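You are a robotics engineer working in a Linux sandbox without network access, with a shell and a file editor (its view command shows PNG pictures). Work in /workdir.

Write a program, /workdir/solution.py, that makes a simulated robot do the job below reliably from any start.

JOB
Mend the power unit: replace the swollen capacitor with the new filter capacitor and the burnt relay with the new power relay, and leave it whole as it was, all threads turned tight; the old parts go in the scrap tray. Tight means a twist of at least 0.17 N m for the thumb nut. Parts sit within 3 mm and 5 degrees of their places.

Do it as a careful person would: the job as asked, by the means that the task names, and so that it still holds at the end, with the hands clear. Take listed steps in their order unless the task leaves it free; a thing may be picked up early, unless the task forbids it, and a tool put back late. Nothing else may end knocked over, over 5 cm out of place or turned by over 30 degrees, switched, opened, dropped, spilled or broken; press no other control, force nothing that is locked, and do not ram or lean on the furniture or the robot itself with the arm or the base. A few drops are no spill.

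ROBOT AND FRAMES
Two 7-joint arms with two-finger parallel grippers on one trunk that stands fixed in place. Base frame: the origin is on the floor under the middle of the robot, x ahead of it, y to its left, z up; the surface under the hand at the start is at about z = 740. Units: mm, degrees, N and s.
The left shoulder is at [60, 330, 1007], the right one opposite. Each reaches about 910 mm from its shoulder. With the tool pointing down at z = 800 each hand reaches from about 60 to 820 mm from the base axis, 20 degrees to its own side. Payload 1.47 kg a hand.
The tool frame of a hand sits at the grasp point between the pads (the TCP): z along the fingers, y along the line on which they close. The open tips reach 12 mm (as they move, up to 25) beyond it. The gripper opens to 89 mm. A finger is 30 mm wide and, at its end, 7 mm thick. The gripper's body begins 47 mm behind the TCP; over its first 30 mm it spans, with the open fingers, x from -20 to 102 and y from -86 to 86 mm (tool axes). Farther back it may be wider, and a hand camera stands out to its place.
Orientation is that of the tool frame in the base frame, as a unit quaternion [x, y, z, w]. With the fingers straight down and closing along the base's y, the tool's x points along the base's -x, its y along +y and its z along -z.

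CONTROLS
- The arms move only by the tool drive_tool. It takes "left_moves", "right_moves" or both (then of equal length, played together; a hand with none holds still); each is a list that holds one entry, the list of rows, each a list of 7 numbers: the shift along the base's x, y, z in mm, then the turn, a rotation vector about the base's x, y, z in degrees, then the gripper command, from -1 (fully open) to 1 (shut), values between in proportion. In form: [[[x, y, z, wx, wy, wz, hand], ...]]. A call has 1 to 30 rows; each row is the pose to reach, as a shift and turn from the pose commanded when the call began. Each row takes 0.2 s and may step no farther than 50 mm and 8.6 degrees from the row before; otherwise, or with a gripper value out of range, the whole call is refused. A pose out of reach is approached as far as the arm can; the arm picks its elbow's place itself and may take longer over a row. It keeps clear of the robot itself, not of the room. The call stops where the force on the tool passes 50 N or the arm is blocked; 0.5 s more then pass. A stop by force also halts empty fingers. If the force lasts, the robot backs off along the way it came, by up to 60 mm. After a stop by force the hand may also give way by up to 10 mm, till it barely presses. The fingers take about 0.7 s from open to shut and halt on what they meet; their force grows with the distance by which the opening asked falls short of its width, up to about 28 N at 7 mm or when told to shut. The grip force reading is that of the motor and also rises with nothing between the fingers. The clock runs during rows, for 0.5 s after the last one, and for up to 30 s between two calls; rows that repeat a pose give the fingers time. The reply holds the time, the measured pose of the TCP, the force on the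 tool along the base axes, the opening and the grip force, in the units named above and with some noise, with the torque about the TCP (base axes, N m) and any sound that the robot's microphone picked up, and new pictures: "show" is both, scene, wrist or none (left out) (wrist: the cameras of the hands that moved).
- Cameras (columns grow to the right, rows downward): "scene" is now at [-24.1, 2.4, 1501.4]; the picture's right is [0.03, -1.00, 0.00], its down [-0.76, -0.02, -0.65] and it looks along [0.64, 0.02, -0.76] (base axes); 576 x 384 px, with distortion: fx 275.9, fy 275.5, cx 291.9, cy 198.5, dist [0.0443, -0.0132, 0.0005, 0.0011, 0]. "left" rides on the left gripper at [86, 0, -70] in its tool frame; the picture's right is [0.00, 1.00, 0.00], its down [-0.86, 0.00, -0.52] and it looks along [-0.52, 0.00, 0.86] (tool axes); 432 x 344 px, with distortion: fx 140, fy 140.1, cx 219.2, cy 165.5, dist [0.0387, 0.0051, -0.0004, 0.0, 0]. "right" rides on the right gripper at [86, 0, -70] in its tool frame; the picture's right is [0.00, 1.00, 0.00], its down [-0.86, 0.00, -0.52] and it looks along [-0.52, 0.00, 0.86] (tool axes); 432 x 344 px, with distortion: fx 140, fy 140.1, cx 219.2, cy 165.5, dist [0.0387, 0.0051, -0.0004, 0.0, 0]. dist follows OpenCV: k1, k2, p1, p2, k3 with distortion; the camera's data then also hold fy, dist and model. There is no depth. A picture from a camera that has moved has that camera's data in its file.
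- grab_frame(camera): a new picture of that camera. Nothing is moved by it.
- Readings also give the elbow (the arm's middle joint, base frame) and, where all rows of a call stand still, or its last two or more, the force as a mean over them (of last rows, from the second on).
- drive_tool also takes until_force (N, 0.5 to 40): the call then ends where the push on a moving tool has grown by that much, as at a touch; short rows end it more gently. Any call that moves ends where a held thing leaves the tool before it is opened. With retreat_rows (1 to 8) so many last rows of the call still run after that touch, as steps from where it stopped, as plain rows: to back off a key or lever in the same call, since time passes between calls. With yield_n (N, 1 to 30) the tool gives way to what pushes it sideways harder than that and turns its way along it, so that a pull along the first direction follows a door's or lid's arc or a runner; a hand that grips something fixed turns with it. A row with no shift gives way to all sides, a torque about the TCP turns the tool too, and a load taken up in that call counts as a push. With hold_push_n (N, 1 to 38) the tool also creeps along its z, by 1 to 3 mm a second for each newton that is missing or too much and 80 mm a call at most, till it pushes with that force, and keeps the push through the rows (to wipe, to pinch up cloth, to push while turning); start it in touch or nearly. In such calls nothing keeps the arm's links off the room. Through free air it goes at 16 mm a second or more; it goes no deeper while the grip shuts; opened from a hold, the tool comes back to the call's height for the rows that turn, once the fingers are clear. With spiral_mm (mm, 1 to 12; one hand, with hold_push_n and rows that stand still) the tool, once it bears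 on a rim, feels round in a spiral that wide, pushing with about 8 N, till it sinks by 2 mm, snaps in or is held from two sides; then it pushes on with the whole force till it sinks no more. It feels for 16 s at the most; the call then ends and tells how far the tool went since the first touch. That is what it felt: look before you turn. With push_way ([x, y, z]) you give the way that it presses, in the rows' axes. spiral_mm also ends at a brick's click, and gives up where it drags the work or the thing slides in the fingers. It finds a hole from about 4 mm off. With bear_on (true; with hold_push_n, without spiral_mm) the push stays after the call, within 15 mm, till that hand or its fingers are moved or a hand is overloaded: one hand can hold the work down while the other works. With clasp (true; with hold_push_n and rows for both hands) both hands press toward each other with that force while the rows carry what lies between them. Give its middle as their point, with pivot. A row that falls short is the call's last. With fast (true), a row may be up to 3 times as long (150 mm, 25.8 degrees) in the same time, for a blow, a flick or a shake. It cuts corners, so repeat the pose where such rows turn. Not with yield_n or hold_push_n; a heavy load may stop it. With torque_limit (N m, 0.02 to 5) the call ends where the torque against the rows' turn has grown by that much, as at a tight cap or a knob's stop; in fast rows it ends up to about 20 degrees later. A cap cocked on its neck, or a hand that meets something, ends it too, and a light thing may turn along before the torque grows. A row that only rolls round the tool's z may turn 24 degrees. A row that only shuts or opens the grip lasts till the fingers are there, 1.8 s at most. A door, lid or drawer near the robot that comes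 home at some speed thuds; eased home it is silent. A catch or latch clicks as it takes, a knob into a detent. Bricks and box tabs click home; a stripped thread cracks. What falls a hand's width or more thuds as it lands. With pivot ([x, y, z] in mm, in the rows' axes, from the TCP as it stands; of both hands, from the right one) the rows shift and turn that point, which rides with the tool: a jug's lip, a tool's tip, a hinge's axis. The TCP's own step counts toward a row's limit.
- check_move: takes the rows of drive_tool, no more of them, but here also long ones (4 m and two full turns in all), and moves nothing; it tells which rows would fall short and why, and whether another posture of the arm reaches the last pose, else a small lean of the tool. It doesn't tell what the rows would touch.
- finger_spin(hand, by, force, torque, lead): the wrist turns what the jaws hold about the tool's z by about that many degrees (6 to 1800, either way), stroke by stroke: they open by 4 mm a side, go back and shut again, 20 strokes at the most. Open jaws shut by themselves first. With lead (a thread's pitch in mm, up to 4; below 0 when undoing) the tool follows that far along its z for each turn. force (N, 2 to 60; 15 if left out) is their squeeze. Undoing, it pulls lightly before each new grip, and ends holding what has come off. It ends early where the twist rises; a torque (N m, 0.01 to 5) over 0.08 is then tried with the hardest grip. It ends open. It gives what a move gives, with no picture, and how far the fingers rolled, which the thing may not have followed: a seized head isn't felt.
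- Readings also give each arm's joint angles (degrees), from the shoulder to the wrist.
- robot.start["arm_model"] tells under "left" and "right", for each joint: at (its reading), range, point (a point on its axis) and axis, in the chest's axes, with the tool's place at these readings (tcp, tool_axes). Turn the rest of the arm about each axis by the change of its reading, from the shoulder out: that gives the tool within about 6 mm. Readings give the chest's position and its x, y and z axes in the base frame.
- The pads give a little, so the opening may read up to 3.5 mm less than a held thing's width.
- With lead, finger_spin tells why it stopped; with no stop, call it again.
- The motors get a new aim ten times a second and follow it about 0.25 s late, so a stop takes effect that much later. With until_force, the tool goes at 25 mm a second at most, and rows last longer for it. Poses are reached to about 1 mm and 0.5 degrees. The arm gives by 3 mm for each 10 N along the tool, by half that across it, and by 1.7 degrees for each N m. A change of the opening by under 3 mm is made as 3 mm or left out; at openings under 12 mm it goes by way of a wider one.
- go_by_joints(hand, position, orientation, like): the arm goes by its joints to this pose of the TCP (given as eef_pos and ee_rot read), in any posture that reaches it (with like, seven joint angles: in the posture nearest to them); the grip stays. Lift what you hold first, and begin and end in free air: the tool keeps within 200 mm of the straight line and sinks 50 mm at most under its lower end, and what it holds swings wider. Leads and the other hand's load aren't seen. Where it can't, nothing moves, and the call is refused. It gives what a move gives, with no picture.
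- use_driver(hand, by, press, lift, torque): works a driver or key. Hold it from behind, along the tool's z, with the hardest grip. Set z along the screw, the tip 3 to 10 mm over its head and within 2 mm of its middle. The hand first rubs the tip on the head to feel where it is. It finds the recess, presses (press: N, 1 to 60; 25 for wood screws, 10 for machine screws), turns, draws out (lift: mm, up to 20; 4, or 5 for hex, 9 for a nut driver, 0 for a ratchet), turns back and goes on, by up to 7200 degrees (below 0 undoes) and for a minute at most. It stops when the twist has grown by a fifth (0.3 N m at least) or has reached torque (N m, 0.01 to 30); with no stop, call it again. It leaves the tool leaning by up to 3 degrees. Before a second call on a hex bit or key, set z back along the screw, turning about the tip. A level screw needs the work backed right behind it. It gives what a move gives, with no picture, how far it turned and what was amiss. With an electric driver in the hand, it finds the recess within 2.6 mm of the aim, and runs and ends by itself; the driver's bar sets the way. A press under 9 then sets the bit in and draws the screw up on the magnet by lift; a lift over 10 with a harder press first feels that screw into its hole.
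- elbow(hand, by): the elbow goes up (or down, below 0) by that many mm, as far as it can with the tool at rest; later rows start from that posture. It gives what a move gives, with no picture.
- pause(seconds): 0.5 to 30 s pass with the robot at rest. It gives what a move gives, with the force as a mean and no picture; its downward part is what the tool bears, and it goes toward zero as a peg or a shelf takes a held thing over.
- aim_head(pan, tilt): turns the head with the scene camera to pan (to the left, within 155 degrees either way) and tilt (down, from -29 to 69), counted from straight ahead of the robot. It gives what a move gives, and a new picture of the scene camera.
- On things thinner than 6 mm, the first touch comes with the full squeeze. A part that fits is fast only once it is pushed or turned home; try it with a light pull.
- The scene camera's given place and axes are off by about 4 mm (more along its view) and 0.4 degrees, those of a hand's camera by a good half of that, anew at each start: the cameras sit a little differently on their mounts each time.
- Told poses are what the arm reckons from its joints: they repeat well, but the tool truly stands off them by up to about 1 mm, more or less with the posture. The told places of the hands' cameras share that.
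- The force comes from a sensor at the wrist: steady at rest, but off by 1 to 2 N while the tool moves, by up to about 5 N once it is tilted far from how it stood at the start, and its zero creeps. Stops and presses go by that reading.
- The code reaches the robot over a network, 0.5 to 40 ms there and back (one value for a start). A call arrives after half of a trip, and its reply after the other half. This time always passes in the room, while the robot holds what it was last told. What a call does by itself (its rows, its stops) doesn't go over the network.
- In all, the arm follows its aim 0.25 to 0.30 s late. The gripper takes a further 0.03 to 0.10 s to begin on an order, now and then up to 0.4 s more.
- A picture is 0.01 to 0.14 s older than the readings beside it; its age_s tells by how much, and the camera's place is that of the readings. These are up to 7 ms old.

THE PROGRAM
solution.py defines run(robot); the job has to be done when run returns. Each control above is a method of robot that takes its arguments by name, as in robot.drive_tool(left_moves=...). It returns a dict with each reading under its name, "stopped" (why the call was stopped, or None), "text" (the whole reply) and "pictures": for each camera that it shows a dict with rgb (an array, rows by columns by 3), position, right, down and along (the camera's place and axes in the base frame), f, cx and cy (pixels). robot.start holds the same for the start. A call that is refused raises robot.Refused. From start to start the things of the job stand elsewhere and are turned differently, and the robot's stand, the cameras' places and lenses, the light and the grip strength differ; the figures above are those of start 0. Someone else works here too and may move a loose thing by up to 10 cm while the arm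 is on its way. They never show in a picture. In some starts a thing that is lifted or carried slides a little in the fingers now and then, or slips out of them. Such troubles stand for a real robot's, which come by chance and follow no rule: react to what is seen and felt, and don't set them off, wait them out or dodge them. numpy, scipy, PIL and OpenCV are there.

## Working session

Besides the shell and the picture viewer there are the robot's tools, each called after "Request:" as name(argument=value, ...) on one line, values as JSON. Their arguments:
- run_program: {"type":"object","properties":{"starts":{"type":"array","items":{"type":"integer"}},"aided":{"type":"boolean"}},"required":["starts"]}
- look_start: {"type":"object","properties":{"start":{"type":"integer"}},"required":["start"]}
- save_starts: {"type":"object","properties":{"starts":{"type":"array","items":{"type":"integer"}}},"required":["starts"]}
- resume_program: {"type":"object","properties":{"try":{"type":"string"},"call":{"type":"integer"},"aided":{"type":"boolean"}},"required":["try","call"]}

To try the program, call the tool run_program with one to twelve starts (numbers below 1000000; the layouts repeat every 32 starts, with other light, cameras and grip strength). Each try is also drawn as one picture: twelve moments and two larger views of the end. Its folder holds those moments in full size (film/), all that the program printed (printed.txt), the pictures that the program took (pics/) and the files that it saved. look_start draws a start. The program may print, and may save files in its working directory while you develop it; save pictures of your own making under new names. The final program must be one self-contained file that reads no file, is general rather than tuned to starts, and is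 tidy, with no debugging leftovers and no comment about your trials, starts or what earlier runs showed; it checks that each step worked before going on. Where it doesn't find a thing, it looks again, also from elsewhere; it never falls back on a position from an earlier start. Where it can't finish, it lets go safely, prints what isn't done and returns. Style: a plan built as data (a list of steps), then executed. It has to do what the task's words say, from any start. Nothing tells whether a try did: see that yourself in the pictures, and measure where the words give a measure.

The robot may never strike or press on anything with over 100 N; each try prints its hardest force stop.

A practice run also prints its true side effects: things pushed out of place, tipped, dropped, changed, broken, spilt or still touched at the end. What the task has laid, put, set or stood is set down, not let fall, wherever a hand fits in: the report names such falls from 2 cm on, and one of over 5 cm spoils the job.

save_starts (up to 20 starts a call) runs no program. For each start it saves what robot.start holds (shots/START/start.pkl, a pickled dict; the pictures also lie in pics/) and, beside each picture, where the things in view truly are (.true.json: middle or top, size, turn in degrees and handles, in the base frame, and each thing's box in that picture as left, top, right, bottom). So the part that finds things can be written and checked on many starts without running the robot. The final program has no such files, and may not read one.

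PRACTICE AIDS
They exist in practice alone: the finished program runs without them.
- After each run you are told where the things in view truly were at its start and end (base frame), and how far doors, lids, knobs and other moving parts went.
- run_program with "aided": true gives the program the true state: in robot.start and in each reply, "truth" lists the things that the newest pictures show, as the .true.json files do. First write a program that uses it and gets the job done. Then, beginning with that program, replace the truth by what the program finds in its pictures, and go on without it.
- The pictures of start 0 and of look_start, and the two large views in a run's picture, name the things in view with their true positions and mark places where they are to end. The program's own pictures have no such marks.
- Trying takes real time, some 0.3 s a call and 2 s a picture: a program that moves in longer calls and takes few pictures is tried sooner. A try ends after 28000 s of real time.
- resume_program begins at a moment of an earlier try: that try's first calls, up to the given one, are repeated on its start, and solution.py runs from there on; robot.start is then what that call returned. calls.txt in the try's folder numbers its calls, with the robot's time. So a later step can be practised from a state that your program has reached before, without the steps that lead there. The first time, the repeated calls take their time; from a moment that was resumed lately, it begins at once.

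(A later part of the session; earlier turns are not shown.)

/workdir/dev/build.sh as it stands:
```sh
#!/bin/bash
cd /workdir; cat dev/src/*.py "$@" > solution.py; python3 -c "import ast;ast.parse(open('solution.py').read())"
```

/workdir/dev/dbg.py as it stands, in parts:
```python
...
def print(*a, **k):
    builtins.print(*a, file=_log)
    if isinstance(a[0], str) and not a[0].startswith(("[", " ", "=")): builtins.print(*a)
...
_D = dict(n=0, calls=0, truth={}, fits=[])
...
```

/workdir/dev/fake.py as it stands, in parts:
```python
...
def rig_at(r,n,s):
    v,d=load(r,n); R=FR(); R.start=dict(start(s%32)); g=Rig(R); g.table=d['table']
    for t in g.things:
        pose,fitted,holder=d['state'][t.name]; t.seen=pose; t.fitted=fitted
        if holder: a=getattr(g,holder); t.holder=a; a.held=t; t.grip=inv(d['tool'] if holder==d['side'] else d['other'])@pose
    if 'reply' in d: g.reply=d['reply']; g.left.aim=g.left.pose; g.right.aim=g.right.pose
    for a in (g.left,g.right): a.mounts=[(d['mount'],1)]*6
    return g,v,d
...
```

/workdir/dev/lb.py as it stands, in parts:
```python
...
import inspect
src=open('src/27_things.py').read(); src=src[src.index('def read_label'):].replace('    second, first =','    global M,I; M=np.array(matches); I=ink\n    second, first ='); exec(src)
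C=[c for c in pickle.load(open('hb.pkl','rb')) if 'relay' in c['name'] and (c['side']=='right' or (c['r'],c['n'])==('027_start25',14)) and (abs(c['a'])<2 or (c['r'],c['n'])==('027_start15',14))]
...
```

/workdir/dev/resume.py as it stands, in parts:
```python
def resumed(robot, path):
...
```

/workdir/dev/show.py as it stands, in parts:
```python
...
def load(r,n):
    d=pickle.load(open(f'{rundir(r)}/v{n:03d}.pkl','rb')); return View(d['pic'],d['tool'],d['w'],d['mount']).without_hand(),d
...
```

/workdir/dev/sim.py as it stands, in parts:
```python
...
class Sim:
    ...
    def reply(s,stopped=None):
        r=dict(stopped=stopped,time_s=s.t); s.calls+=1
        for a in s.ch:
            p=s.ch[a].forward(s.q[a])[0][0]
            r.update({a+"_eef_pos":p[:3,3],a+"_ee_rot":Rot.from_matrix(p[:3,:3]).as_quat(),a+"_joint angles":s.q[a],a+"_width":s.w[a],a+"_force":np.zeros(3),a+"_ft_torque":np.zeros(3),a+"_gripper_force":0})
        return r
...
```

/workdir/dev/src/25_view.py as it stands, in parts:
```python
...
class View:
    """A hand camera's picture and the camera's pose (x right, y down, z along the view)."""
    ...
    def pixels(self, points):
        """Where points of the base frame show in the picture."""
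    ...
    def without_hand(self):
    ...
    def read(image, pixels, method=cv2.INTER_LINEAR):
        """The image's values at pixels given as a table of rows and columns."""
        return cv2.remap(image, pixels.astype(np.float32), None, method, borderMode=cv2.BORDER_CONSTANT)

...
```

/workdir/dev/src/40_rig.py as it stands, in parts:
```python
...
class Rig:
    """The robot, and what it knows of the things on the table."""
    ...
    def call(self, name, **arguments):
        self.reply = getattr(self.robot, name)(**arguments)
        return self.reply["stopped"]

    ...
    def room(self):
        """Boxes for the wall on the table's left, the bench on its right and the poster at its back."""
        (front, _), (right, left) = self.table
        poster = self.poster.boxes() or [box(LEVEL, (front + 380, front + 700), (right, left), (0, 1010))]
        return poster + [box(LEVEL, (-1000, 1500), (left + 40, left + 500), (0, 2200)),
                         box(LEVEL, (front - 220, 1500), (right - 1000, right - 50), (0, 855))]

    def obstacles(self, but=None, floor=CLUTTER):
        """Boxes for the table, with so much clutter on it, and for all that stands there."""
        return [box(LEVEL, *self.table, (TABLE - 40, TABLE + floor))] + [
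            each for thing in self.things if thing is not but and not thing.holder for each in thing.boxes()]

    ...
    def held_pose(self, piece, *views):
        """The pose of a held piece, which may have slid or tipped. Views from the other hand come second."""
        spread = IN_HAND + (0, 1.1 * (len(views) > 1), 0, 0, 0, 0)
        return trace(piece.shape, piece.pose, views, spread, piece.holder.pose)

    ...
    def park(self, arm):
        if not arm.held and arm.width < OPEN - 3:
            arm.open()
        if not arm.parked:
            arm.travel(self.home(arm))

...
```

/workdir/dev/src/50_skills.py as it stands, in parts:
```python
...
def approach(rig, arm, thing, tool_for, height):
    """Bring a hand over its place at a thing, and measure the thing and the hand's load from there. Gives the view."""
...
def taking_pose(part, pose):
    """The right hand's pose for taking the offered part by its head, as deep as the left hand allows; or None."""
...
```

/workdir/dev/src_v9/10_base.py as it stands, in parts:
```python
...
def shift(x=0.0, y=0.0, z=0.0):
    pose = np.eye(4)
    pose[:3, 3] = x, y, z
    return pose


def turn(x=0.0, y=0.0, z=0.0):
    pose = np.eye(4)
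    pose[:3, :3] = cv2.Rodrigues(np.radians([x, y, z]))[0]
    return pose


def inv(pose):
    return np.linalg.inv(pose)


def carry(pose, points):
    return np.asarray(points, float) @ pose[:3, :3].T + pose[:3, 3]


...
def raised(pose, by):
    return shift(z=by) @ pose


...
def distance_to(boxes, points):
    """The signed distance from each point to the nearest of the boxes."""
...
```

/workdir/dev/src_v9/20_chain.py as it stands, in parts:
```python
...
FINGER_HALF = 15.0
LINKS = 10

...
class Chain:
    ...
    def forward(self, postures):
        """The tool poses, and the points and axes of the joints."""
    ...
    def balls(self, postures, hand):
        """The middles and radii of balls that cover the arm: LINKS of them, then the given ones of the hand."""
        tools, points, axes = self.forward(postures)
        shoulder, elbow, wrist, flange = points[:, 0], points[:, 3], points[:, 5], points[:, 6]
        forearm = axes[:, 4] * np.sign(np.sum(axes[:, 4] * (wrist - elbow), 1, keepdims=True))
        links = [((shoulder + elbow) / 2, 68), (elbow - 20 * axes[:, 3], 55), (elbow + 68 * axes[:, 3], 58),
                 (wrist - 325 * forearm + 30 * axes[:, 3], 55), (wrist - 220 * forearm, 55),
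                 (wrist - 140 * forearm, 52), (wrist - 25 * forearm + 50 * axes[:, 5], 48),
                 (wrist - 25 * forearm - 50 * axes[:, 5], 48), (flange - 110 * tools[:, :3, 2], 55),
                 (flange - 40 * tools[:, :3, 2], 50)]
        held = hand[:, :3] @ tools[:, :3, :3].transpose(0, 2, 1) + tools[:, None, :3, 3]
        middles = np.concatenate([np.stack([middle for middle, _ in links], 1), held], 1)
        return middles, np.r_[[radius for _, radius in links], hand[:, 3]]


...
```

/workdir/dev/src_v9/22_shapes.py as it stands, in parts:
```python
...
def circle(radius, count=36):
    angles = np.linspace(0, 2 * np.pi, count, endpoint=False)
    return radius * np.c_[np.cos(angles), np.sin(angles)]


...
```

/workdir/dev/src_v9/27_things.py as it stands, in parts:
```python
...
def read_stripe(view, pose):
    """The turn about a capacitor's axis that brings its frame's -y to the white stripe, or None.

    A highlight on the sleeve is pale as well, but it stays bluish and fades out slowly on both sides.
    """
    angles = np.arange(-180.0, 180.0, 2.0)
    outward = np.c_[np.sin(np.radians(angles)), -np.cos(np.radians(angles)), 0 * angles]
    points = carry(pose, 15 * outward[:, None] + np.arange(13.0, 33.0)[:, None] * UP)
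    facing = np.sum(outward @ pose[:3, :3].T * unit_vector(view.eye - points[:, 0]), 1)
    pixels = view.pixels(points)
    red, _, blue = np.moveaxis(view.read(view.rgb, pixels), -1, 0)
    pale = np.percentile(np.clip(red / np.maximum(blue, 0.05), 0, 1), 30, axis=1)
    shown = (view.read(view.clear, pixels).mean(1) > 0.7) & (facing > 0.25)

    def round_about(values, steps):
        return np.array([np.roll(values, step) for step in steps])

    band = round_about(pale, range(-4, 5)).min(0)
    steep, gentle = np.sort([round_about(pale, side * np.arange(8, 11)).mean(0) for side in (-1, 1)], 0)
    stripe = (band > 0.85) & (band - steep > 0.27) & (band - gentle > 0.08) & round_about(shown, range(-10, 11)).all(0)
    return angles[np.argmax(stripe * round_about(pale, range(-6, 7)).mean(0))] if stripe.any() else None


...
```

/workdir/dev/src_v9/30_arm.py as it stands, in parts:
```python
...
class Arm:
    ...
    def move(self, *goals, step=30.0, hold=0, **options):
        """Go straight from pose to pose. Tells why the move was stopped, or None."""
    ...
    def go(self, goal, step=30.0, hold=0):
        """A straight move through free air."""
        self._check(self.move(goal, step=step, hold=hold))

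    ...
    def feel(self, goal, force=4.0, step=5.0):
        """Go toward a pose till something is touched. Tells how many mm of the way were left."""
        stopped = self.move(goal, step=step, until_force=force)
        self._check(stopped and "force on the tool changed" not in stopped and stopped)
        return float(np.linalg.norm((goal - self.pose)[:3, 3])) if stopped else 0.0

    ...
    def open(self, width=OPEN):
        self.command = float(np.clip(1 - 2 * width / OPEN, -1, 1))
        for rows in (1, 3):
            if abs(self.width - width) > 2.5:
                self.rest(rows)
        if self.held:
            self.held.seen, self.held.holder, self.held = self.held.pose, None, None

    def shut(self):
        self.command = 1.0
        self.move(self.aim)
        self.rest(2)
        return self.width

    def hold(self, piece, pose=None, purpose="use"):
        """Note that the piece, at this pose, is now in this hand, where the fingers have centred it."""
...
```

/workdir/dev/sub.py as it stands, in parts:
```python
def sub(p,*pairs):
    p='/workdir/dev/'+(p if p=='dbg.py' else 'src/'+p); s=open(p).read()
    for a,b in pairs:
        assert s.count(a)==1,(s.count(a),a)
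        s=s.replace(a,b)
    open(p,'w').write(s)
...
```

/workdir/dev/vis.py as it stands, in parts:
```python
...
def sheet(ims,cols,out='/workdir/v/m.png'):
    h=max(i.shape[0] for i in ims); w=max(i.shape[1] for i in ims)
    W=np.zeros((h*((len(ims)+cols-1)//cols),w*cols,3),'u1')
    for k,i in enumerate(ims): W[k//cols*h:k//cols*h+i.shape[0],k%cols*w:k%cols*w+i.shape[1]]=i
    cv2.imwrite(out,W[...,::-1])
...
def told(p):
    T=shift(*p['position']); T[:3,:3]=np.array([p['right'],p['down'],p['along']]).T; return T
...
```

```bash
cd /workdir/dev; cat > /tmp/e.py <<'E'
from sub import *
sub('27_things.py',
('''    red, _, blue = np.moveaxis(view.read(view.rgb, pixels), -1, 0)
    pale = np.percentile(np.clip(red / np.maximum(blue, 0.05), 0, 1), 30, axis=1)
''','''    _, green, blue = np.moveaxis(view.read(view.rgb, pixels), -1, 0)
    pale = np.percentile(np.clip(green / np.maximum(blue, 0.05), 0, 1), 30, axis=1)
'''),
('''(band > 0.85) & (band - steep > 0.27) & (band - gentle > 0.08)''','''(band > 0.83) & (band - steep > 0.21) & (band - gentle > 0.04)'''))
E
PYTHONPATH=. python3 /tmp/e.py; sed -i '/matplotlib/d' kb4.py; python3 kb4.py; python3 - <<'E'
import pickle
for r,n,side,ang,rgb,clear,facing,got in pickle.load(open('/workdir/dev/kb4.pkl','rb')):
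    if got is not None: print(r[:3],r[9:],n,ang and round(ang),got,end=' | ')
E
echo; ./lg.sh 043_start238 | grep -n "" | sed -n '/plug in the cap/,/pull the burnt/p' | cut -c1-150; cat ../runs/043_start238/printed.txt | head; sed -n 150,165p ../runs/043_start238/calls.txt; ls ../runs/043_start238 | grep -v "^[fv]0"
```

```text
78
030 4 15 167 168.0 | 031 10 14 -1 0.0 | 031 15 11 0 0.0 | 031 9 11 1 2.0 | 033 112 11 -0.0 2.0 | 033 121 11 -2 0.0 | 033 123 18 8 8.0 | 037 227 11 -1 0.0 | 037 229 11 1 2.0 | 037 237 16 0 2.0 | 037 242 14 1 2.0 | 037 245 13 0 0.0 | 037 246 15 0 0.0 | 037 253 12 0 0.0 | 043 224 18 -6 -8.0 | 043 226 11 0 0.0 | 043 228 11 0 0.0 | 043 230 12 0 0.0 | 043 231 11 0 2.0 | 043 232 11 0 0.0 | 043 233 30 1 0.0 | 043 234 15 2 2.0 | 043 235 17 17 18.0 | 043 236 11 -1 0.0 | 043 238 12 -2 0.0 | 045 225 22 None -74.0 | 045 225 28 None -70.0 | 045 225 38 -44 -38.0 | 045 225 48 -44 -44.0 | 
31:== plug in the cap [108 224s]
32:[112 232s] v8 spot cap at [621.2 412. 754.6] yaw 132.8 tilt 90 ERR [-4.8 5. -0.4] yaw 179.8 t90 [1.01, 1.0, 0.96] 1.2s
33: traced at [621.2 412.2 754.7] yaw 132.8 tilt 91 ERR [-4.8 5.2 -0.3] yaw 179.8 t90
34:[122 244s] v9 spot cap at [625.7 407.3 755.4] yaw -47.2 tilt 90 ERR [-0.3 0.3 0.4] yaw -0.2 t90 [1.24, 1.24, 1.19] 1.2s
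35: traced at [626.3 406.5 754.8] yaw -47.1 tilt 89 ERR [ 0.3 -0.5 -0.2] yaw -0.1 t90
36:[126 251s] v10 spot cap at [626.2 407.8 754.7] yaw -46.7 tilt 89 ERR [ 0.2 0.8 -0.3] yaw 0.3 t90 [1.44, 1.44, 1.44] 1.2s
37: traced at [626.1 407.4 754.8] yaw -46.7 tilt 89 ERR [ 0.1 0.4 -0.2] yaw 0.3 t90
38:[130 258s] shut left 29.7 grip 28.3 [-0.1 0.3 0.3]
39:[133 260s] v11 held cap moved [-0.2 0.1 -0.5] [0.1 1.9 0. ] ERR [-0. -0.8 -0.7] yaw 93.4 t90
40: pick left ('use', array([ 1.4, 0.6, 133.3]))
41: carried in 2 calls: least x over edge 120, top 75
42:[138 272s] v12 held cap moved [-0.2 0. 0.3] [ 0. -0.4 0. ] ERR [-0.2 0.3 -0.3] yaw 1.0 t54
43: key True -1.5
44:[146 282s] v13 held cap moved [ 0.9 0.3 -0.5] [0. 0.5 0. ] ERR [ 0.7 1. -0.8] yaw 0.9 t54
45:[150 287s] shut right 30.0 grip 27.8 [ 0.9 -1.1 -0. ]
46:[158 297s] go_by_joints {'the right forearm leant on something, up to 7 N': ''} None z 819.8 w 30.0
47:[159 298s] go_by_joints {'the right forearm leant on something, up to 9 N': ''} None z 816.7 w 30.0
48: carried in 16 calls: least x over edge 110, top 127
49:[175 315s] v14 held cap moved [0.8 0. 0.9] [-0. -0.6 0. ] ERR [0.2 0.4 0.8] yaw -0.1 t1
50:[175 315s] v14 spot unit at [665.4 128.9 784.6] yaw -90.8 tilt 0 ERR [ 1.4 -0.1 -0.4] yaw 0.2 t0 [1.03, 1.02, 1.02] 0.3s
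51: sockets [0. 0. 0.]
52: [178 320s] touch [ 0. 0. 10.] xyh [0.1 0.7 8.1] rot [0.1 0.1 9.9] F [ 0.5 -0.1 0.5] T [40. 40. 30.] ([696.0, 81.0, 799.0], -80.0, 1)
53: [179 323s] sweep -20 -> -4.1 xyh [-0.4 0.4 7. ] rot [ 0.1 -0.2 -4.1] F [0.4 0. 1.1] T [ 40. 60. 100.] ([695.0, 81.0, 798.0], -94.0, 1)
54: [180 325s] sweep 20 -> 2.5 xyh [-0.3 0.6 6.7] rot [-0.1 -0.2 2.5] F [0.2 0.2 0.8] T [ 40. -60. -60.] ([695.0, 81.0, 798.0], -88.0, 1)
55:[193 340s] drive_tool {'heard': 'snap'} None z 820.5 w 30.0
56: [194 342s] let go xyh [-0.5 -0.1 -0. ] rot [ 0.2 -0.7 -0.4] F [ 2.4 2. -2.3] T [ 30. -120. 0.] ([694.0, 81.0, 791.0], -91.0, 0)
57:== pull the burnt relay [197 346s]
The power unit is mended.
150 286.8 s drive_tool
151 287.8 s drive_tool
152 288.8 s drive_tool
153 289.9 s drive_tool
154 291.2 s go_by_joints
155 292.4 s go_by_joints
156 293.7 s go_by_joints
157 294.9 s go_by_joints
158 297.0 s go_by_joints
159 297.8 s go_by_joints
160 299.0 s go_by_joints
161 300.3 s go_by_joints
162 302.2 s go_by_joints
163 303.3 s go_by_joints
164 304.4 s go_by_joints
165 305.6 s go_by_joints
calls.txt
film
film.png
log.txt
pics
printed.txt
solution.py
step00.pkl
step01.pkl
step02.pkl
step03.pkl
step04.pkl
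step05.pkl
step06.pkl
step07.pkl
step08.pkl
step09.pkl
step10.pkl
step11.pkl
```

```bash
cd /workdir; cat > dev/x7.py <<'E'

def _run(robot):
    rig = resumed(robot, "043_start238/v013.pkl"); part = rig.pieces["filter capacitor"]; left, right = rig.left, rig.right
    views = []
    for n in (12, 13):
        d = pickle.load(open("/workdir/runs/043_start238/v%03d.pkl" % n, "rb")); v = View(d['pic'], d['tool'], d['w'], d['mount']).without_hand(); v.n = n; views.append(v)
    pose = rig.held_pose(part, *views); tool = taking_pose(part, pose)
    right.go(shift(*26 * pose[:3, 2]) @ tool); right.feel(tool); right.shut(); left.open(part.width + 22); right.hold(part, pose)
    left.go(left.aim @ shift(z=-50)); rig.park(left)
    c = Rig.call; rec = []
    def c2(s, name, **k):
        r = c(s, name, **k); m, rad = right.chain.balls(right.joints, right.balls()); B = rig.room() + rig.obstacles(floor=0)
        G = np.array([distance_to([b], m[0, :LINKS]) - rad[:LINKS] for b in B]); i = np.unravel_index(G.argmin(), G.shape)
        builtins.print(_D["calls"], right.joints, "gap %.0f box %d ball %d" % (G.min(), *i), m[0, i[1]], [k for k in s.reply if "leant" in k]); rec.append(right.joints); return r
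    Rig.call = c2
    approach(rig, right, rig.unit, lambda: part.place @ shift(z=0) @ inv(part.grip), 35)
    pickle.dump(rec, open("rec.pkl", "wb"))
    builtins.print([np.round(b.pose[:3, 3]) for b in rig.room() + rig.obstacles(floor=0)], rig.table)
E
dev/build.sh dev/dbg.py dev/resume.py dev/x7.py
```

```text
(no output)
```

Request:
resume_program(try="043_start238", call=146, aided=true)

```text
start 238: the program ran to its end; ended at 316 s after 29 calls; force stops 0; side effects: psu capacitor is still touched; picture: runs/046_start238/film.png
truly, at the start (base frame, mm): vented guard middle [665.0, 82.0, 795.0], turned -90.0 degrees; filter capacitor middle [626.0, 407.0, 755.0], turned -47.0 degrees; power relay middle [770.0, 262.0, 753.0], turned -54.0 degrees; thumb nut middle [665.0, 82.0, 829.0], turned -90.0 degrees; burnt relay middle [634.0, 82.0, 788.0], turned -90.0 degrees; psu scrap top [672.0, -65.0, 744.0], turned 28.0 degrees; scrap tray middle [672.0, -65.0, 751.0], turned 28.0 degrees; spares holder middle [630.0, 288.0, 747.0], turned -91.0 degrees; power unit middle [665.0, 130.0, 785.0], turned -90.0 degrees
truly, at the end (base frame, mm): vented guard middle [540.0, -110.0, 768.0], turned -135.0 degrees; filter capacitor middle [698.0, 82.0, 825.0], turned -89.0 degrees; power relay middle [770.0, 262.0, 753.0], turned -54.0 degrees; thumb nut middle [525.0, 10.0, 746.0], turned -128.0 degrees; swollen capacitor middle [697.0, -52.0, 759.0], turned -62.0 degrees; burnt relay middle [633.0, 82.0, 788.0], turned -91.0 degrees; psu scrap top [673.0, -64.0, 744.0], turned 28.0 degrees; power unit middle [664.0, 129.0, 785.0], turned -91.0 degrees; scrap tray middle [673.0, -64.0, 751.0], turned 28.0 degrees; spares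 holder middle [630.0, 288.0, 747.0], turned -91.0 degrees; leaflet middle [942.0, 180.0, 873.0], turned -94.0 degrees
158 [  -2.6   94.7   84.8   59.5  -32.7   62.7 -153.7] gap 48 box 7 ball 9 [641.5  37.2 916.1] []
159 [  -3.5   94.8   84.6   61.   -32.9   62.2 -153.5] gap 48 box 7 ball 9 [638.9  35.2 914.2] []
160 [  -4.4   89.2   79.3   63.5  -32.6   61.5 -135.9] gap 64 box 7 ball 9 [637.3  31.8 930.5] []
161 [  -2.4   85.3   76.5   61.3  -33.8   63.3 -118.4] gap 79 box 7 ball 9 [640.7  36.9 949.6] []
162 [  -3.2   80.9   73.6   64.   -35.9   63.1 -100.1] gap 97 box 7 ball 9 [636.4  34.9 967.5] []
163 [ -2.8  79.   74.8  63.8 -42.6  65.8 -79.9] gap 106 box 2 ball 0 [ 206.1 -311.8 1028.2] []
164 [ -0.1  73.3  68.4  62.8 -40.5  65.2 -64.3] gap 118 box 2 ball 0 [ 203.1 -305.9 1039.8] []
165 [  1.3  70.8  68.6  61.1 -45.3  68.1 -45.7] gap 125 box 2 ball 0 [ 200.8 -302.4 1046.1] []
166 [  3.5  65.1  61.8  61.8 -43.3  66.5 -29.4] gap 137 box 2 ball 0 [ 196.4 -298.5 1057.4] []
167 [  4.   63.8  61.8  61.8 -48.9  67.6 -11. ] gap 140 box 2 ball 0 [ 194.9 -297.4 1060.5] []
168 [  5.4  59.8  57.   63.6 -49.9  65.7   6.4] gap 149 box 2 ball 0 [ 191.1 -295.5 1068.3] []
169 [  7.3  56.7  51.8  65.3 -51.5  63.   24.2] gap 155 box 2 ball 0 [ 187.6 -292.9 1073.8] []
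170 [ 12.   59.9  49.3  58.9 -57.9  63.8  42.3] gap 148 box 2 ball 0 [ 188.2 -282.4 1065.6] []
171 [ 13.2  58.   43.5  62.7 -61.3  58.8  63. ] gap 151 box 2 ball 0 [ 186.6 -281.8 1068.5] []
172 [ 13.2  58.9  42.6  63.7 -61.9  57.1  63.9] gap 149 box 2 ball 0 [ 187.7 -281.8 1066.1] []
173 [ 13.2  59.1  42.4  63.7 -62.   56.9  64.1] gap 148 box 2 ball 0 [ 188.  -281.8 1065.6] []
174 [ 13.4  59.3  42.4  63.4 -62.   56.9  63.9] gap 148 box 2 ball 0 [ 188.  -281.3 1065.1] []
[array([942., 181., 859.]), array([ 250.,  760., 1100.]), array([ 860., -795.,  428.]), array([768., 110., 720.]), array([665., 129., 755.]), array([666., 177., 794.]), array([666., 177., 794.]), array([665.,  81., 798.]), array([633.,  81., 772.]), array([695.,  80., 772.]), array([617., 175., 767.]), array([674., -64., 743.]), array([ 697., -106.,  752.]), array([618., -94., 752.]), array([651., -22., 752.]), array([729., -34., 751.]), array([942., 181., 859.]), array([525.,  10., 747.]), array([ 540., -110.,  768.]), array([634.,  81., 792.]), array([769., 265., 753.])] ((np.float64(440.0), np.float64(1095.0)), (np.float64(-270.0), np.float64(490.0)))
```

```bash
cd /workdir; grep -n "leant" runs/04[36]_start238/log.txt runs/0*/log.txt | cut -c1-170 | sort -u; sed -n 154,162p runs/046_start238/calls.txt; ls runs/046_start238/film
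```

```text
runs/021_start1/log.txt:10:[132 380s] drive_tool {'the left upper arm leant on something, up to 45 N': '', 'hardest press of base, trunk or arm so far': '49 N', 'stops so
runs/021_start1/log.txt:12:[133 386s] drive_tool {'the left upper arm leant on something, up to 13 N': '', 'hardest press of base, trunk or arm so far': '49 N', 'stops so
runs/021_start1/log.txt:13:[134 388s] drive_tool {'the left upper arm leant on something, up to 52 N': '', 'hardest press of base, trunk or arm so far': '49 N', 'stops so
runs/021_start1/log.txt:5:[129 371s] drive_tool {'the left upper arm leant on something, up to 52 N': '', 'hardest press of base, trunk or arm so far': '49 N', 'stops so 
runs/021_start1/log.txt:8:[131 378s] drive_tool {'the left upper arm leant on something, up to 18 N': '', 'hardest press of base, trunk or arm so far': '49 N', 'stops so 
runs/043_start238/log.txt:57:[158 297s] go_by_joints {'the right forearm leant on something, up to 7 N': ''} None z 819.8 w 30.0
runs/043_start238/log.txt:58:[159 298s] go_by_joints {'the right forearm leant on something, up to 9 N': ''} None z 816.7 w 30.0
154 291.4 s go_by_joints
155 292.6 s go_by_joints
156 293.9 s go_by_joints
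157 295.1 s go_by_joints
158 297.3 s go_by_joints
159 298.2 s go_by_joints
160 299.3 s go_by_joints
161 300.6 s go_by_joints
162 301.9 s go_by_joints
00_0s.png
01_19s.png
02_35s.png
03_53s.png
04_71s.png
05_88s.png
06_140s.png
07_169s.png
08_201s.png
09_236s.png
10_283s.png
11_316s.png
```

Request:
look_start(start=238)

```text
time_s: 0.0
left_eef_pos: [368.1, 281.0, 1087.6]
left_ee_rot: [0.0, 1.0, 0.0, 0.001]
left_force: [0.0, 0.0, 0.0]
left_ft_torque: [0.0, 0.0, 0.0]
left_width: 88.8
left_gripper_force: 0.2
left_joint angles: [33.7, -34.3, -17.4, 126.3, -9.7, 86.7, -160.2]
left_elbow: [-33.9, 412.0, 1277.1]
right_eef_pos: [389.0, -45.3, 1055.5]
right_ee_rot: [0.0, 1.0, 0.0, 0.0]
right_force: [0.0, 0.0, 0.0]
right_ft_torque: [0.0, 0.0, 0.0]
right_width: 88.8
right_gripper_force: 0.0
right_joint angles: [36.8, -8.6, 3.8, 111.7, 0.6, 76.9, -139.6]
right_elbow: [64.0, -323.0, 1305.0]
chest position: [0.0, 0.0, 1007.0]
chest axes: [[1.0, -0.0002, 0.0], [0.0002, 1.0, 0.0], [0.0, 0.0, 1.0]]
head pan, tilt: [11.7, 46.6]
pictures: runs/047_start238/pics/000_scene.png, runs/047_start238/pics/000_right.png, runs/047_start238/pics/000_left.png
```

```bash
cd /workdir; python3 - <<'E'
import cv2,numpy as np
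a=cv2.imread('runs/047_start238/pics/000_scene.png'); b=cv2.imread('runs/043_start238/film/06_%s'%[f for f in __import__('os').listdir('runs/043_start238/film') if f.startswith('06')][0][3:]); c=cv2.imread('runs/046_start238/film/10_283s.png')
print(a.shape,b.shape,c.shape); h=600
cv2.imwrite('v/m.png',np.hstack([cv2.resize(x,None,fx=h/x.shape[0],fy=h/x.shape[0]) for x in (a,c)]))
E
ls runs/043_start238/film
```

```text
(384, 576, 3) (400, 640, 3) (400, 640, 3)
00_0s.png
01_25s.png
02_47s.png
03_77s.png
04_133s.png
05_169s.png
06_212s.png
07_268s.png
08_331s.png
09_434s.png
10_537s.png
11_643s.png
```

View /workdir/v/m.png

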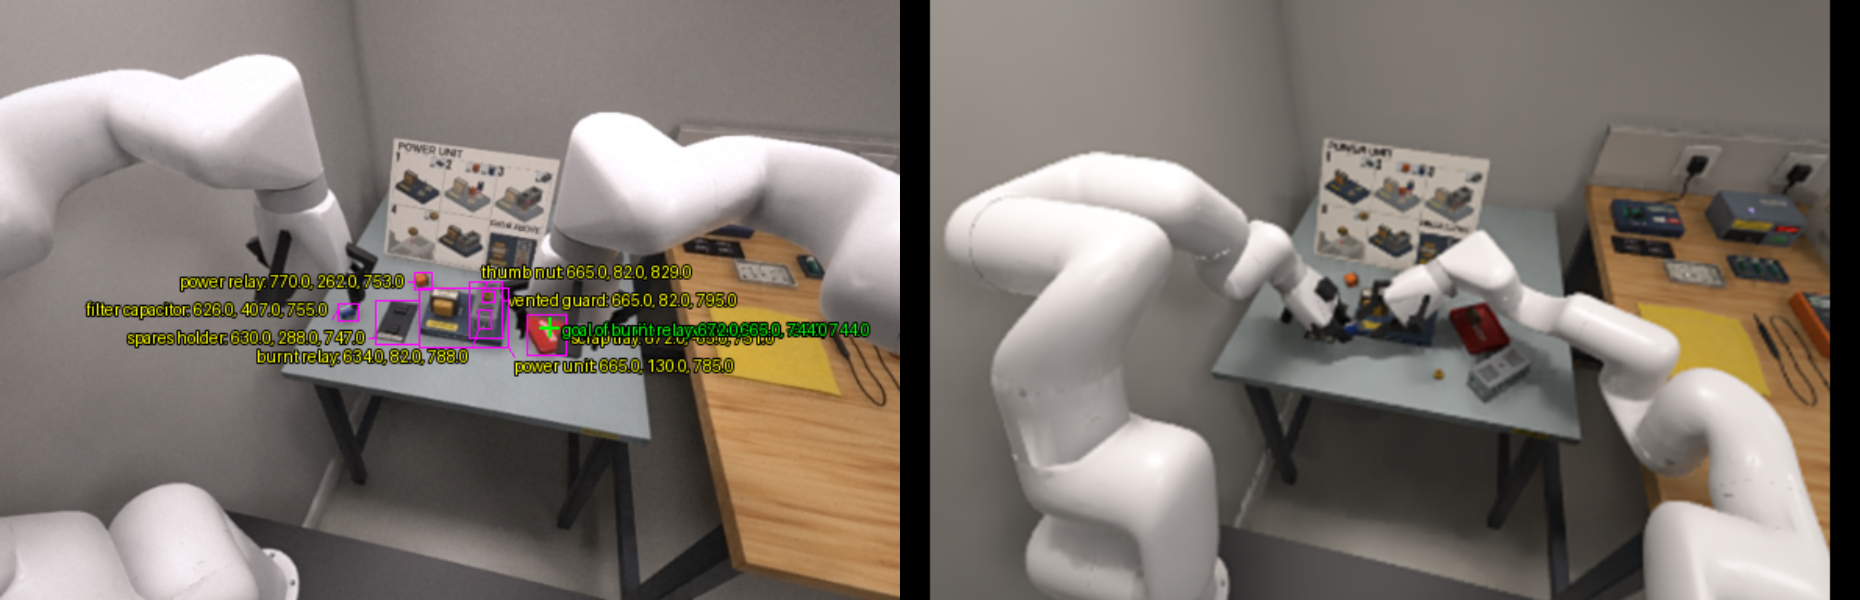

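```bash
cd /workdir/dev; cat > /tmp/a.py <<'E'
from fake import *
g,v,d=rig_at('043_start238',13,238); g.reply=d['reply']
rec=pickle.load(open('/workdir/runs/046_start238/rec.pkl','rb')); a=g.right
print(d['reply']['right_joint angles'],d['reply']['right_elbow'])
B=g.room()+g.obstacles(floor=0)
for q in [a.joints]+rec[:3]:
    m,r=a.chain.balls(np.array(q),a.balls()); print(q,a.chain.forward(np.array(q))[0][0][:3,3])
    for i in range(10):
        G=np.array([distance_to([b],m[0,i])-r[i] for b in B]); print('  ',i,m[0,i].round(),r[i],'gap %.0f box %d'%(G.min(),G.argmin()),end=';')
    print()
E
PYTHONPATH=. python3 /tmp/a.py; diff <(sed -n 140,176p ../runs/043_start238/calls.txt) <(sed -n 140,176p ../runs/046_start238/calls.txt) | head -50
```

```text
8,9c8,9
< 147 282.8 s drive_tool
< 148 284.7 s drive_tool
---
> 147 282.9 s drive_tool
> 148 284.9 s drive_tool
12,27c12,27
< 151 287.8 s drive_tool
< 152 288.8 s drive_tool
< 153 289.9 s drive_tool
< 154 291.2 s go_by_joints
< 155 292.4 s go_by_joints
< 156 293.7 s go_by_joints
< 157 294.9 s go_by_joints
< 158 297.0 s go_by_joints
< 159 297.8 s go_by_joints
< 160 299.0 s go_by_joints
< 161 300.3 s go_by_joints
< 162 302.2 s go_by_joints
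< 163 303.3 s go_by_joints
< 164 304.4 s go_by_joints
< 165 305.6 s go_by_joints
< 166 306.6 s go_by_joints
---
> 151 288.0 s drive_tool
> 152 288.9 s drive_tool
> 153 290.1 s drive_tool
> 154 291.4 s go_by_joints
> 155 292.6 s go_by_joints
> 156 293.9 s go_by_joints
> 157 295.1 s go_by_joints
> 158 297.3 s go_by_joints
> 159 298.2 s go_by_joints
> 160 299.3 s go_by_joints
> 161 300.6 s go_by_joints
> 162 301.9 s go_by_joints
> 163 303.0 s go_by_joints
> 164 304.1 s go_by_joints
> 165 305.4 s go_by_joints
> 166 306.7 s go_by_joints
30,37c30,36
< 169 310.0 s go_by_joints
< 170 311.1 s go_by_joints
< 171 312.3 s go_by_joints
< 172 313.2 s go_by_joints
< 173 314.0 s go_by_joints
< 174 314.8 s drive_tool
< 175 314.8 s grab_frame
< 176 316.4 s drive_tool
---Traceback (most recent call last):
  File "/tmp/a.py", line 1, in <module>
    from fake import *
  File "/workdir/dev/fake.py", line 1, in <module>
    from show import *
  File "/workdir/dev/show.py", line 2, in <module>
    from vis import *
  File "/workdir/dev/vis.py", line 2, in <module>
    import sys,glob,pickle,numpy as np,cv2
ModuleNotFoundError: No module named 'cv2'
```

```bash
cd /workdir/dev; echo $PYTHONPATH; cp /tmp/a.py a1.py; python3 a1.py
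```

```text
[-8.8, 91.9, 86.0, 66.3, -33.2, 64.1, -150.6] [357.0, -322.9, 994.1]
[  -8.8   91.9   86.    66.3  -33.2   64.1 -150.6] [562.38 150.03 850.79]
   0 [ 209. -326. 1000.] 68.0 gap 78 box 2;   1 [ 356. -324.  974.] 55.0 gap 64 box 2;   2 [ 360. -319. 1061.] 58.0 gap 149 box 2;   3 [ 433. -348. 1022.] 55.0 gap 112 box 2;   4 [ 488. -262.  984.] 55.0 gap 87 box 2;   5 [ 531. -194.  978.] 52.0 gap 124 box 2;   6 [ 571.  -80. 1011.] 48.0 gap 167 box 18;   7 [ 614. -115.  927.] 48.0 gap 85 box 18;   8 [672. -42. 987.] 55.0 gap 143 box 7;   9 [643.  10. 950.] 50.0 gap 90 box 7;
[  -2.6   94.7   84.8   59.5  -32.7   62.7 -153.7] [561.62 179.29 818.86]
   0 [ 207. -310.  993.] 68.0 gap 71 box 2;   1 [ 352. -293.  958.] 55.0 gap 52 box 2;   2 [ 360. -285. 1046.] 58.0 gap 136 box 2;   3 [ 431. -316. 1004.] 55.0 gap 94 box 2;   4 [ 485. -231.  962.] 55.0 gap 84 box 2;   5 [ 528. -164.  952.] 52.0 gap 105 box 18;   6 [571. -50. 981.] 48.0 gap 140 box 18;   7 [609. -87. 896.] 48.0 gap 59 box 18;   8 [671. -15. 952.] 55.0 gap 99 box 7;   9 [642.  37. 916.] 50.0 gap 48 box 7;
[  -3.5   94.8   84.6   61.   -32.9   62.2 -153.5] [558.76 177.12 816.86]
   0 [ 207. -313.  992.] 68.0 gap 70 box 2;   1 [ 352. -297.  958.] 55.0 gap 50 box 2;   2 [ 360. -290. 1045.] 58.0 gap 135 box 2;   3 [ 432. -320. 1003.] 55.0 gap 93 box 2;   4 [ 484. -234.  960.] 55.0 gap 81 box 2;   5 [ 527. -167.  951.] 52.0 gap 104 box 18;   6 [568. -52. 979.] 48.0 gap 138 box 18;   7 [607. -89. 894.] 48.0 gap 56 box 18;   8 [669. -17. 950.] 55.0 gap 99 box 7;   9 [639.  35. 914.] 50.0 gap 48 box 7;
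[  -4.4   89.2   79.3   63.5  -32.6   61.5 -135.9] [563.55 162.56 814.39]
   0 [ 208. -315. 1004.] 68.0 gap 82 box 2;   1 [ 356. -305.  982.] 55.0 gap 73 box 2;   2 [ 356. -288. 1068.] 58.0 gap 158 box 2;   3 [ 432. -320. 1035.] 55.0 gap 125 box 2;   4 [ 486. -237.  989.] 55.0 gap 103 box 2;   5 [ 527. -170.  976.] 52.0 gap 130 box 18;   6 [563. -51. 997.] 48.0 gap 155 box 18;   7 [609. -94. 919.] 48.0 gap 79 box 18;   8 [665. -16. 973.] 55.0 gap 117 box 7;   9 [637.  32. 931.] 50.0 gap 64 box 7;
```

```bash
cd /workdir; cat > dev/x7.py <<'E'

def _run(robot):
    rig = resumed(robot, "043_start238/v013.pkl"); rig.reply = robot.start; right = rig.right; right.aim = right.pose; right.command = 1
    def rep():
        m, rad = right.chain.balls(right.joints, right.balls()); B = rig.room() + rig.obstacles(floor=0)
        G = np.array([distance_to([b], m[0, :LINKS]) - rad[:LINKS] for b in B])
        builtins.print(right.joints, rig.reply["right_elbow"], G.min(0), G.argmin(0), [k for k in rig.reply if "leant" in k])
    rep()
    r = robot.aim_head(pan=-35, tilt=55); pickle.dump((r["pictures"]["scene"], right.joints), open("head.pkl", "wb"))
    for by in (0, 15, -15, -8, -8):
        if by: rig.call("elbow", hand="right", by=by)
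        else: rig.call("pause", seconds=0.5)
        rep()
E
dev/build.sh dev/dbg.py dev/resume.py dev/x7.py
```

```text
(no output)
```

Request:
resume_program(try="043_start238", call=159, aided=true)

```text
start 238: the program ran to its end; ended at 304 s after 6 calls; force stops 0; side effects: psu capacitor is still touched; picture: runs/048_start238/film.png
truly, at the start (base frame, mm): vented guard middle [665.0, 82.0, 795.0], turned -90.0 degrees; filter capacitor middle [626.0, 407.0, 755.0], turned -47.0 degrees; power relay middle [770.0, 262.0, 753.0], turned -54.0 degrees; thumb nut middle [665.0, 82.0, 829.0], turned -90.0 degrees; burnt relay middle [634.0, 82.0, 788.0], turned -90.0 degrees; psu scrap top [672.0, -65.0, 744.0], turned 28.0 degrees; scrap tray middle [672.0, -65.0, 751.0], turned 28.0 degrees; spares holder middle [630.0, 288.0, 747.0], turned -91.0 degrees; power unit middle [665.0, 130.0, 785.0], turned -90.0 degrees
truly, at the end (base frame, mm): vented guard middle [540.0, -110.0, 768.0], turned -135.0 degrees; filter capacitor middle [552.0, 194.0, 809.0], turned 90.0 degrees; power relay middle [770.0, 262.0, 753.0], turned -54.0 degrees; thumb nut middle [525.0, 10.0, 746.0], turned -128.0 degrees; swollen capacitor middle [697.0, -52.0, 759.0], turned -62.0 degrees; burnt relay middle [633.0, 82.0, 788.0], turned -91.0 degrees; psu scrap top [673.0, -64.0, 744.0], turned 28.0 degrees; power unit middle [664.0, 129.0, 785.0], turned -91.0 degrees; spares holder middle [630.0, 288.0, 747.0], turned -91.0 degrees; scrap tray middle [673.0, -64.0, 751.0], turned 28.0 degrees; leaflet middle [942.0, 180.0, 873.0], turned -94.0 degrees
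[  -6.5   93.6   82.7   65.7  -31.4   60.2 -153.5] [356.0, -310.9, 982.0] [ 72.   52.3 137.   98.9  76.8 108.  136.3  53.1 104.6  53.7] [ 2  2  2  2  2 18 18 18  7  7] ['the right forearm leant on something, up to 9 N']
[  -6.5   93.6   82.7   65.7  -31.4   60.2 -153.5] [356.0, -310.9, 982.0] [ 72.   52.3 137.   98.9  76.8 108.  136.3  53.1 104.6  53.7] [ 2  2  2  2  2 18 18 18  7  7] []
[  -6.1   90.8   78.9   66.2  -26.1   58.7 -155.7] [357.1, -310.0, 993.2] [ 77.4  63.4 147.8 114.2  87.6 115.8 140.3  55.9 104.   53.5] [ 2  2  2  2  2 18 18 18  7  7] []
[  -6.4   93.1   82.    65.8  -30.5   59.9 -153.8] [356.1, -311.1, 984.1] [ 72.9  54.3 138.9 101.6  78.8 109.3 136.9  53.5 104.1  53.4] [ 2  2  2  2  2 18 18 18  7  7] []
[  -6.6   94.6   84.9   65.5  -34.2   61.  -152.2] [356.1, -311.0, 979.0] [ 70.5  49.2 133.9  93.9  74.7 108.1 139.1  56.9 108.9  58. ] [ 2  2  2  2  2 18 18 18  7  7] ['the right forearm leant on something, up to 30 N']
[  -6.6   95.4   86.8   65.4  -36.6   61.7 -151.2] [355.0, -310.9, 976.1] [ 69.3  46.9 131.5  90.   73.6 108.6 142.1  60.8 112.7  62.1] [ 2  2  2  2  2 18 18 18  7  7] ['the right forearm leant on something, up to 28 N']
```

```bash
cd /workdir/dev; cat > a1.py <<'E'
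from fake import *
g,v,d=rig_at('043_start238',13,238); a=g.right
pic,q=pickle.load(open('/workdir/runs/048_start238/head.pkl','rb'))
T=told(pic); V=View(pic,T,0,np.eye(4)); im=cv2.resize(pic['rgb'],None,fx=2.4,fy=2.4,interpolation=cv2.INTER_CUBIC)
m,r=a.chain.balls(np.array(q),a.balls()); print(a.chain.forward(np.array(q))[2][0][3], a.chain.axes[3], g.left.chain.axes[3], g.left.chain.zero, a.chain.zero)
for i in range(10):
    p=V.pixels(m[0,i]); rad=r[i]*pic['f']/carry(inv(T),m[0,i])[2]; cv2.circle(im,tuple(int(x) for x in p*2.4),int(rad*2.4),(255,0,0),1); cv2.putText(im,str(i),tuple(int(x) for x in p*2.4),0,.5,(255,0,0))
cv2.imwrite('/workdir/v/m.png',im[...,::-1])
E
python3 a1.py
```

```text
[0.08 0.12 0.99] [-0.53  0.85 -0.  ] [-0.23  0.91  0.34] [-50.13 -31.54  40.47 127.86  20.34  77.88 161.52] [  26.29   -2.11    5.51  113.18    0.21   68.89 -148.28]
```

View /workdir/v/m.png

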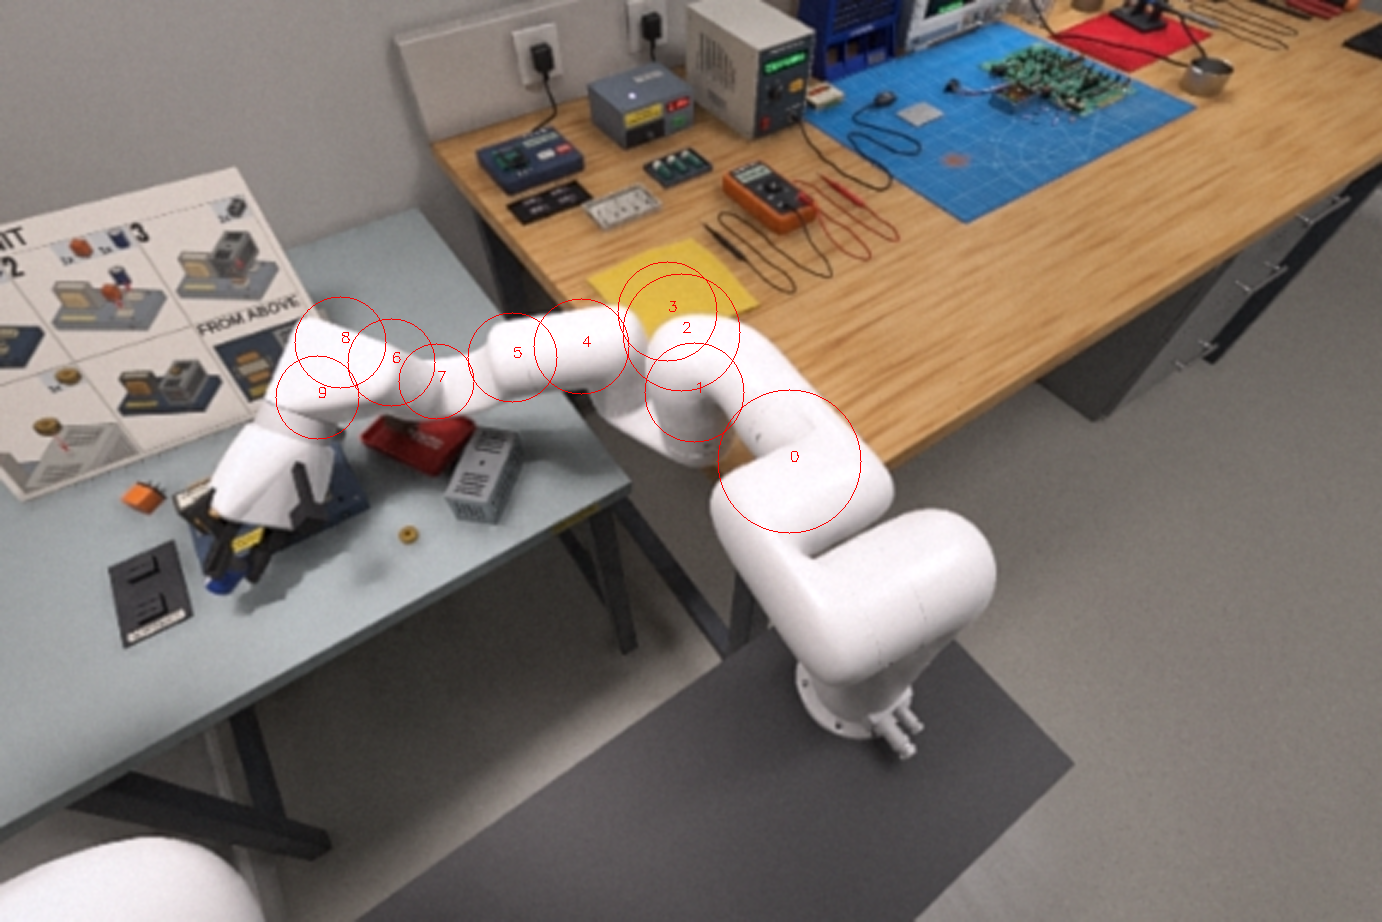

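```bash
cd /workdir; cat > dev/x7.py <<'E'

def _run(robot):
    rig = resumed(robot, "043_start238/v013.pkl"); rig.reply = robot.start; right = rig.right; right.aim = right.pose; right.command = 1; out = []
    right.move(raised(right.aim, 120))
    for by in (0, 70, 90, 90):
        if by: rig.call("elbow", hand="right", by=by)
        r = robot.aim_head(pan=-35, tilt=48); out.append((r["pictures"]["scene"], right.joints))
    right.aim = right.pose
    L = rig.left; L.aim = L.pose
    pose = shift(330, 180, 1180) @ turn(z=-75) @ turn(y=62) @ turn(z=180)
    rig.call("elbow", hand="right", by=-200)
    try:
        rig.call("go_by_joints", hand="left", position=pose[:3, 3].tolist(), orientation=Rot.from_matrix(pose[:3, :3]).as_quat().tolist())
        r = robot.grab_frame(camera="left"); out.append((r["pictures"]["left"], right.joints))
    except robot.Refused as e: builtins.print(e)
    pickle.dump(out, open("head.pkl", "wb"))
E
dev/build.sh dev/dbg.py dev/resume.py dev/x7.py
```

```text
(no output)
```

Request:
resume_program(try="043_start238", call=159, aided=true)

```text
start 238: the program ran to its end; ended at 310 s after 10 calls; force stops 0; side effects: psu capacitor is still touched; picture: runs/049_start238/film.png
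truly, at the start (base frame, mm): vented guard middle [665.0, 82.0, 795.0], turned -90.0 degrees; filter capacitor middle [626.0, 407.0, 755.0], turned -47.0 degrees; power relay middle [770.0, 262.0, 753.0], turned -54.0 degrees; thumb nut middle [665.0, 82.0, 829.0], turned -90.0 degrees; burnt relay middle [634.0, 82.0, 788.0], turned -90.0 degrees; psu scrap top [672.0, -65.0, 744.0], turned 28.0 degrees; scrap tray middle [672.0, -65.0, 751.0], turned 28.0 degrees; spares holder middle [630.0, 288.0, 747.0], turned -91.0 degrees; power unit middle [665.0, 130.0, 785.0], turned -90.0 degrees
truly, at the end (base frame, mm): vented guard middle [540.0, -110.0, 768.0], turned -135.0 degrees; filter capacitor middle [550.0, 193.0, 919.0], turned 88.0 degrees; power relay middle [770.0, 262.0, 753.0], turned -54.0 degrees; thumb nut middle [525.0, 10.0, 746.0], turned -128.0 degrees; swollen capacitor middle [697.0, -52.0, 759.0], turned -62.0 degrees; burnt relay middle [633.0, 82.0, 788.0], turned -91.0 degrees; psu scrap top [673.0, -64.0, 744.0], turned 28.0 degrees; power unit middle [664.0, 129.0, 785.0], turned -91.0 degrees; spares holder middle [630.0, 288.0, 747.0], turned -91.0 degrees; scrap tray middle [673.0, -64.0, 751.0], turned 28.0 degrees; leaflet middle [942.0, 180.0, 873.0], turned -94.0 degrees
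it found no way there; nothing moved
```

```bash
cd /workdir/dev; cat > /tmp/e.py <<'E'
from sub import *
sub('20_chain.py',
('''        links = [((shoulder + elbow) / 2, 68), (elbow - 20 * axes[:, 3], 55), (elbow + 68 * axes[:, 3], 58),
                 (wrist - 325 * forearm + 30 * axes[:, 3], 55), (wrist - 220 * forearm, 55),
                 (wrist - 140 * forearm, 52), (wrist - 25 * forearm + 50 * axes[:, 5], 48),
''','''        links = [((shoulder + elbow) / 2, 68), (elbow - 75 * axes[:, 3], 58), (elbow + 68 * axes[:, 3], 58), (elbow, 55),
                 (wrist - 245 * forearm - 70 * axes[:, 3], 55), (wrist - 230 * forearm, 55),
                 (wrist - 140 * forearm, 52), (wrist - 25 * forearm + 50 * axes[:, 5], 48),
'''),('LINKS = 10','LINKS = 11'))
E
PYTHONPATH=. python3 /tmp/e.py; cat > a1.py <<'E'
from fake import *
g,v,d=rig_at('043_start238',13,238); a=g.right; ims=[]
for pic,q in [pickle.load(open('/workdir/runs/048_start238/head.pkl','rb'))]+pickle.load(open(sorted(glob.glob('/workdir/runs/*/head.pkl'))[-1],'rb')):
    T=told(pic); V=View(pic,T,0,np.eye(4)); S=1.6; im=cv2.resize(pic['rgb'],None,fx=S,fy=S,interpolation=cv2.INTER_CUBIC); print(np.round(q))
    m,r=a.chain.balls(np.array(q),a.balls())
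    for i in range(LINKS):
        p=V.pixels(m[0,i]); rad=r[i]*pic['f']/carry(inv(T),m[0,i])[2]; cv2.circle(im,tuple(int(x) for x in p*S),int(abs(rad)*S),(255,0,0),1); cv2.putText(im,str(i),tuple(int(x) for x in p*S),0,.4,(255,0,0))
    ims.append(im[60:560,120:760])
sheet(ims,3)
E
python3 a1.py
```

```text
[  -6.   94.   83.   66.  -31.   60. -154.]
[  -7.   84.   87.   66.  -27.   65. -146.]
[  -2.   66.   62.   67.    6.   62. -162.]
[   9.   55.   37.   66.   33.   66. -174.]
[   9.   55.   37.   66.   33.   66. -174.]
```

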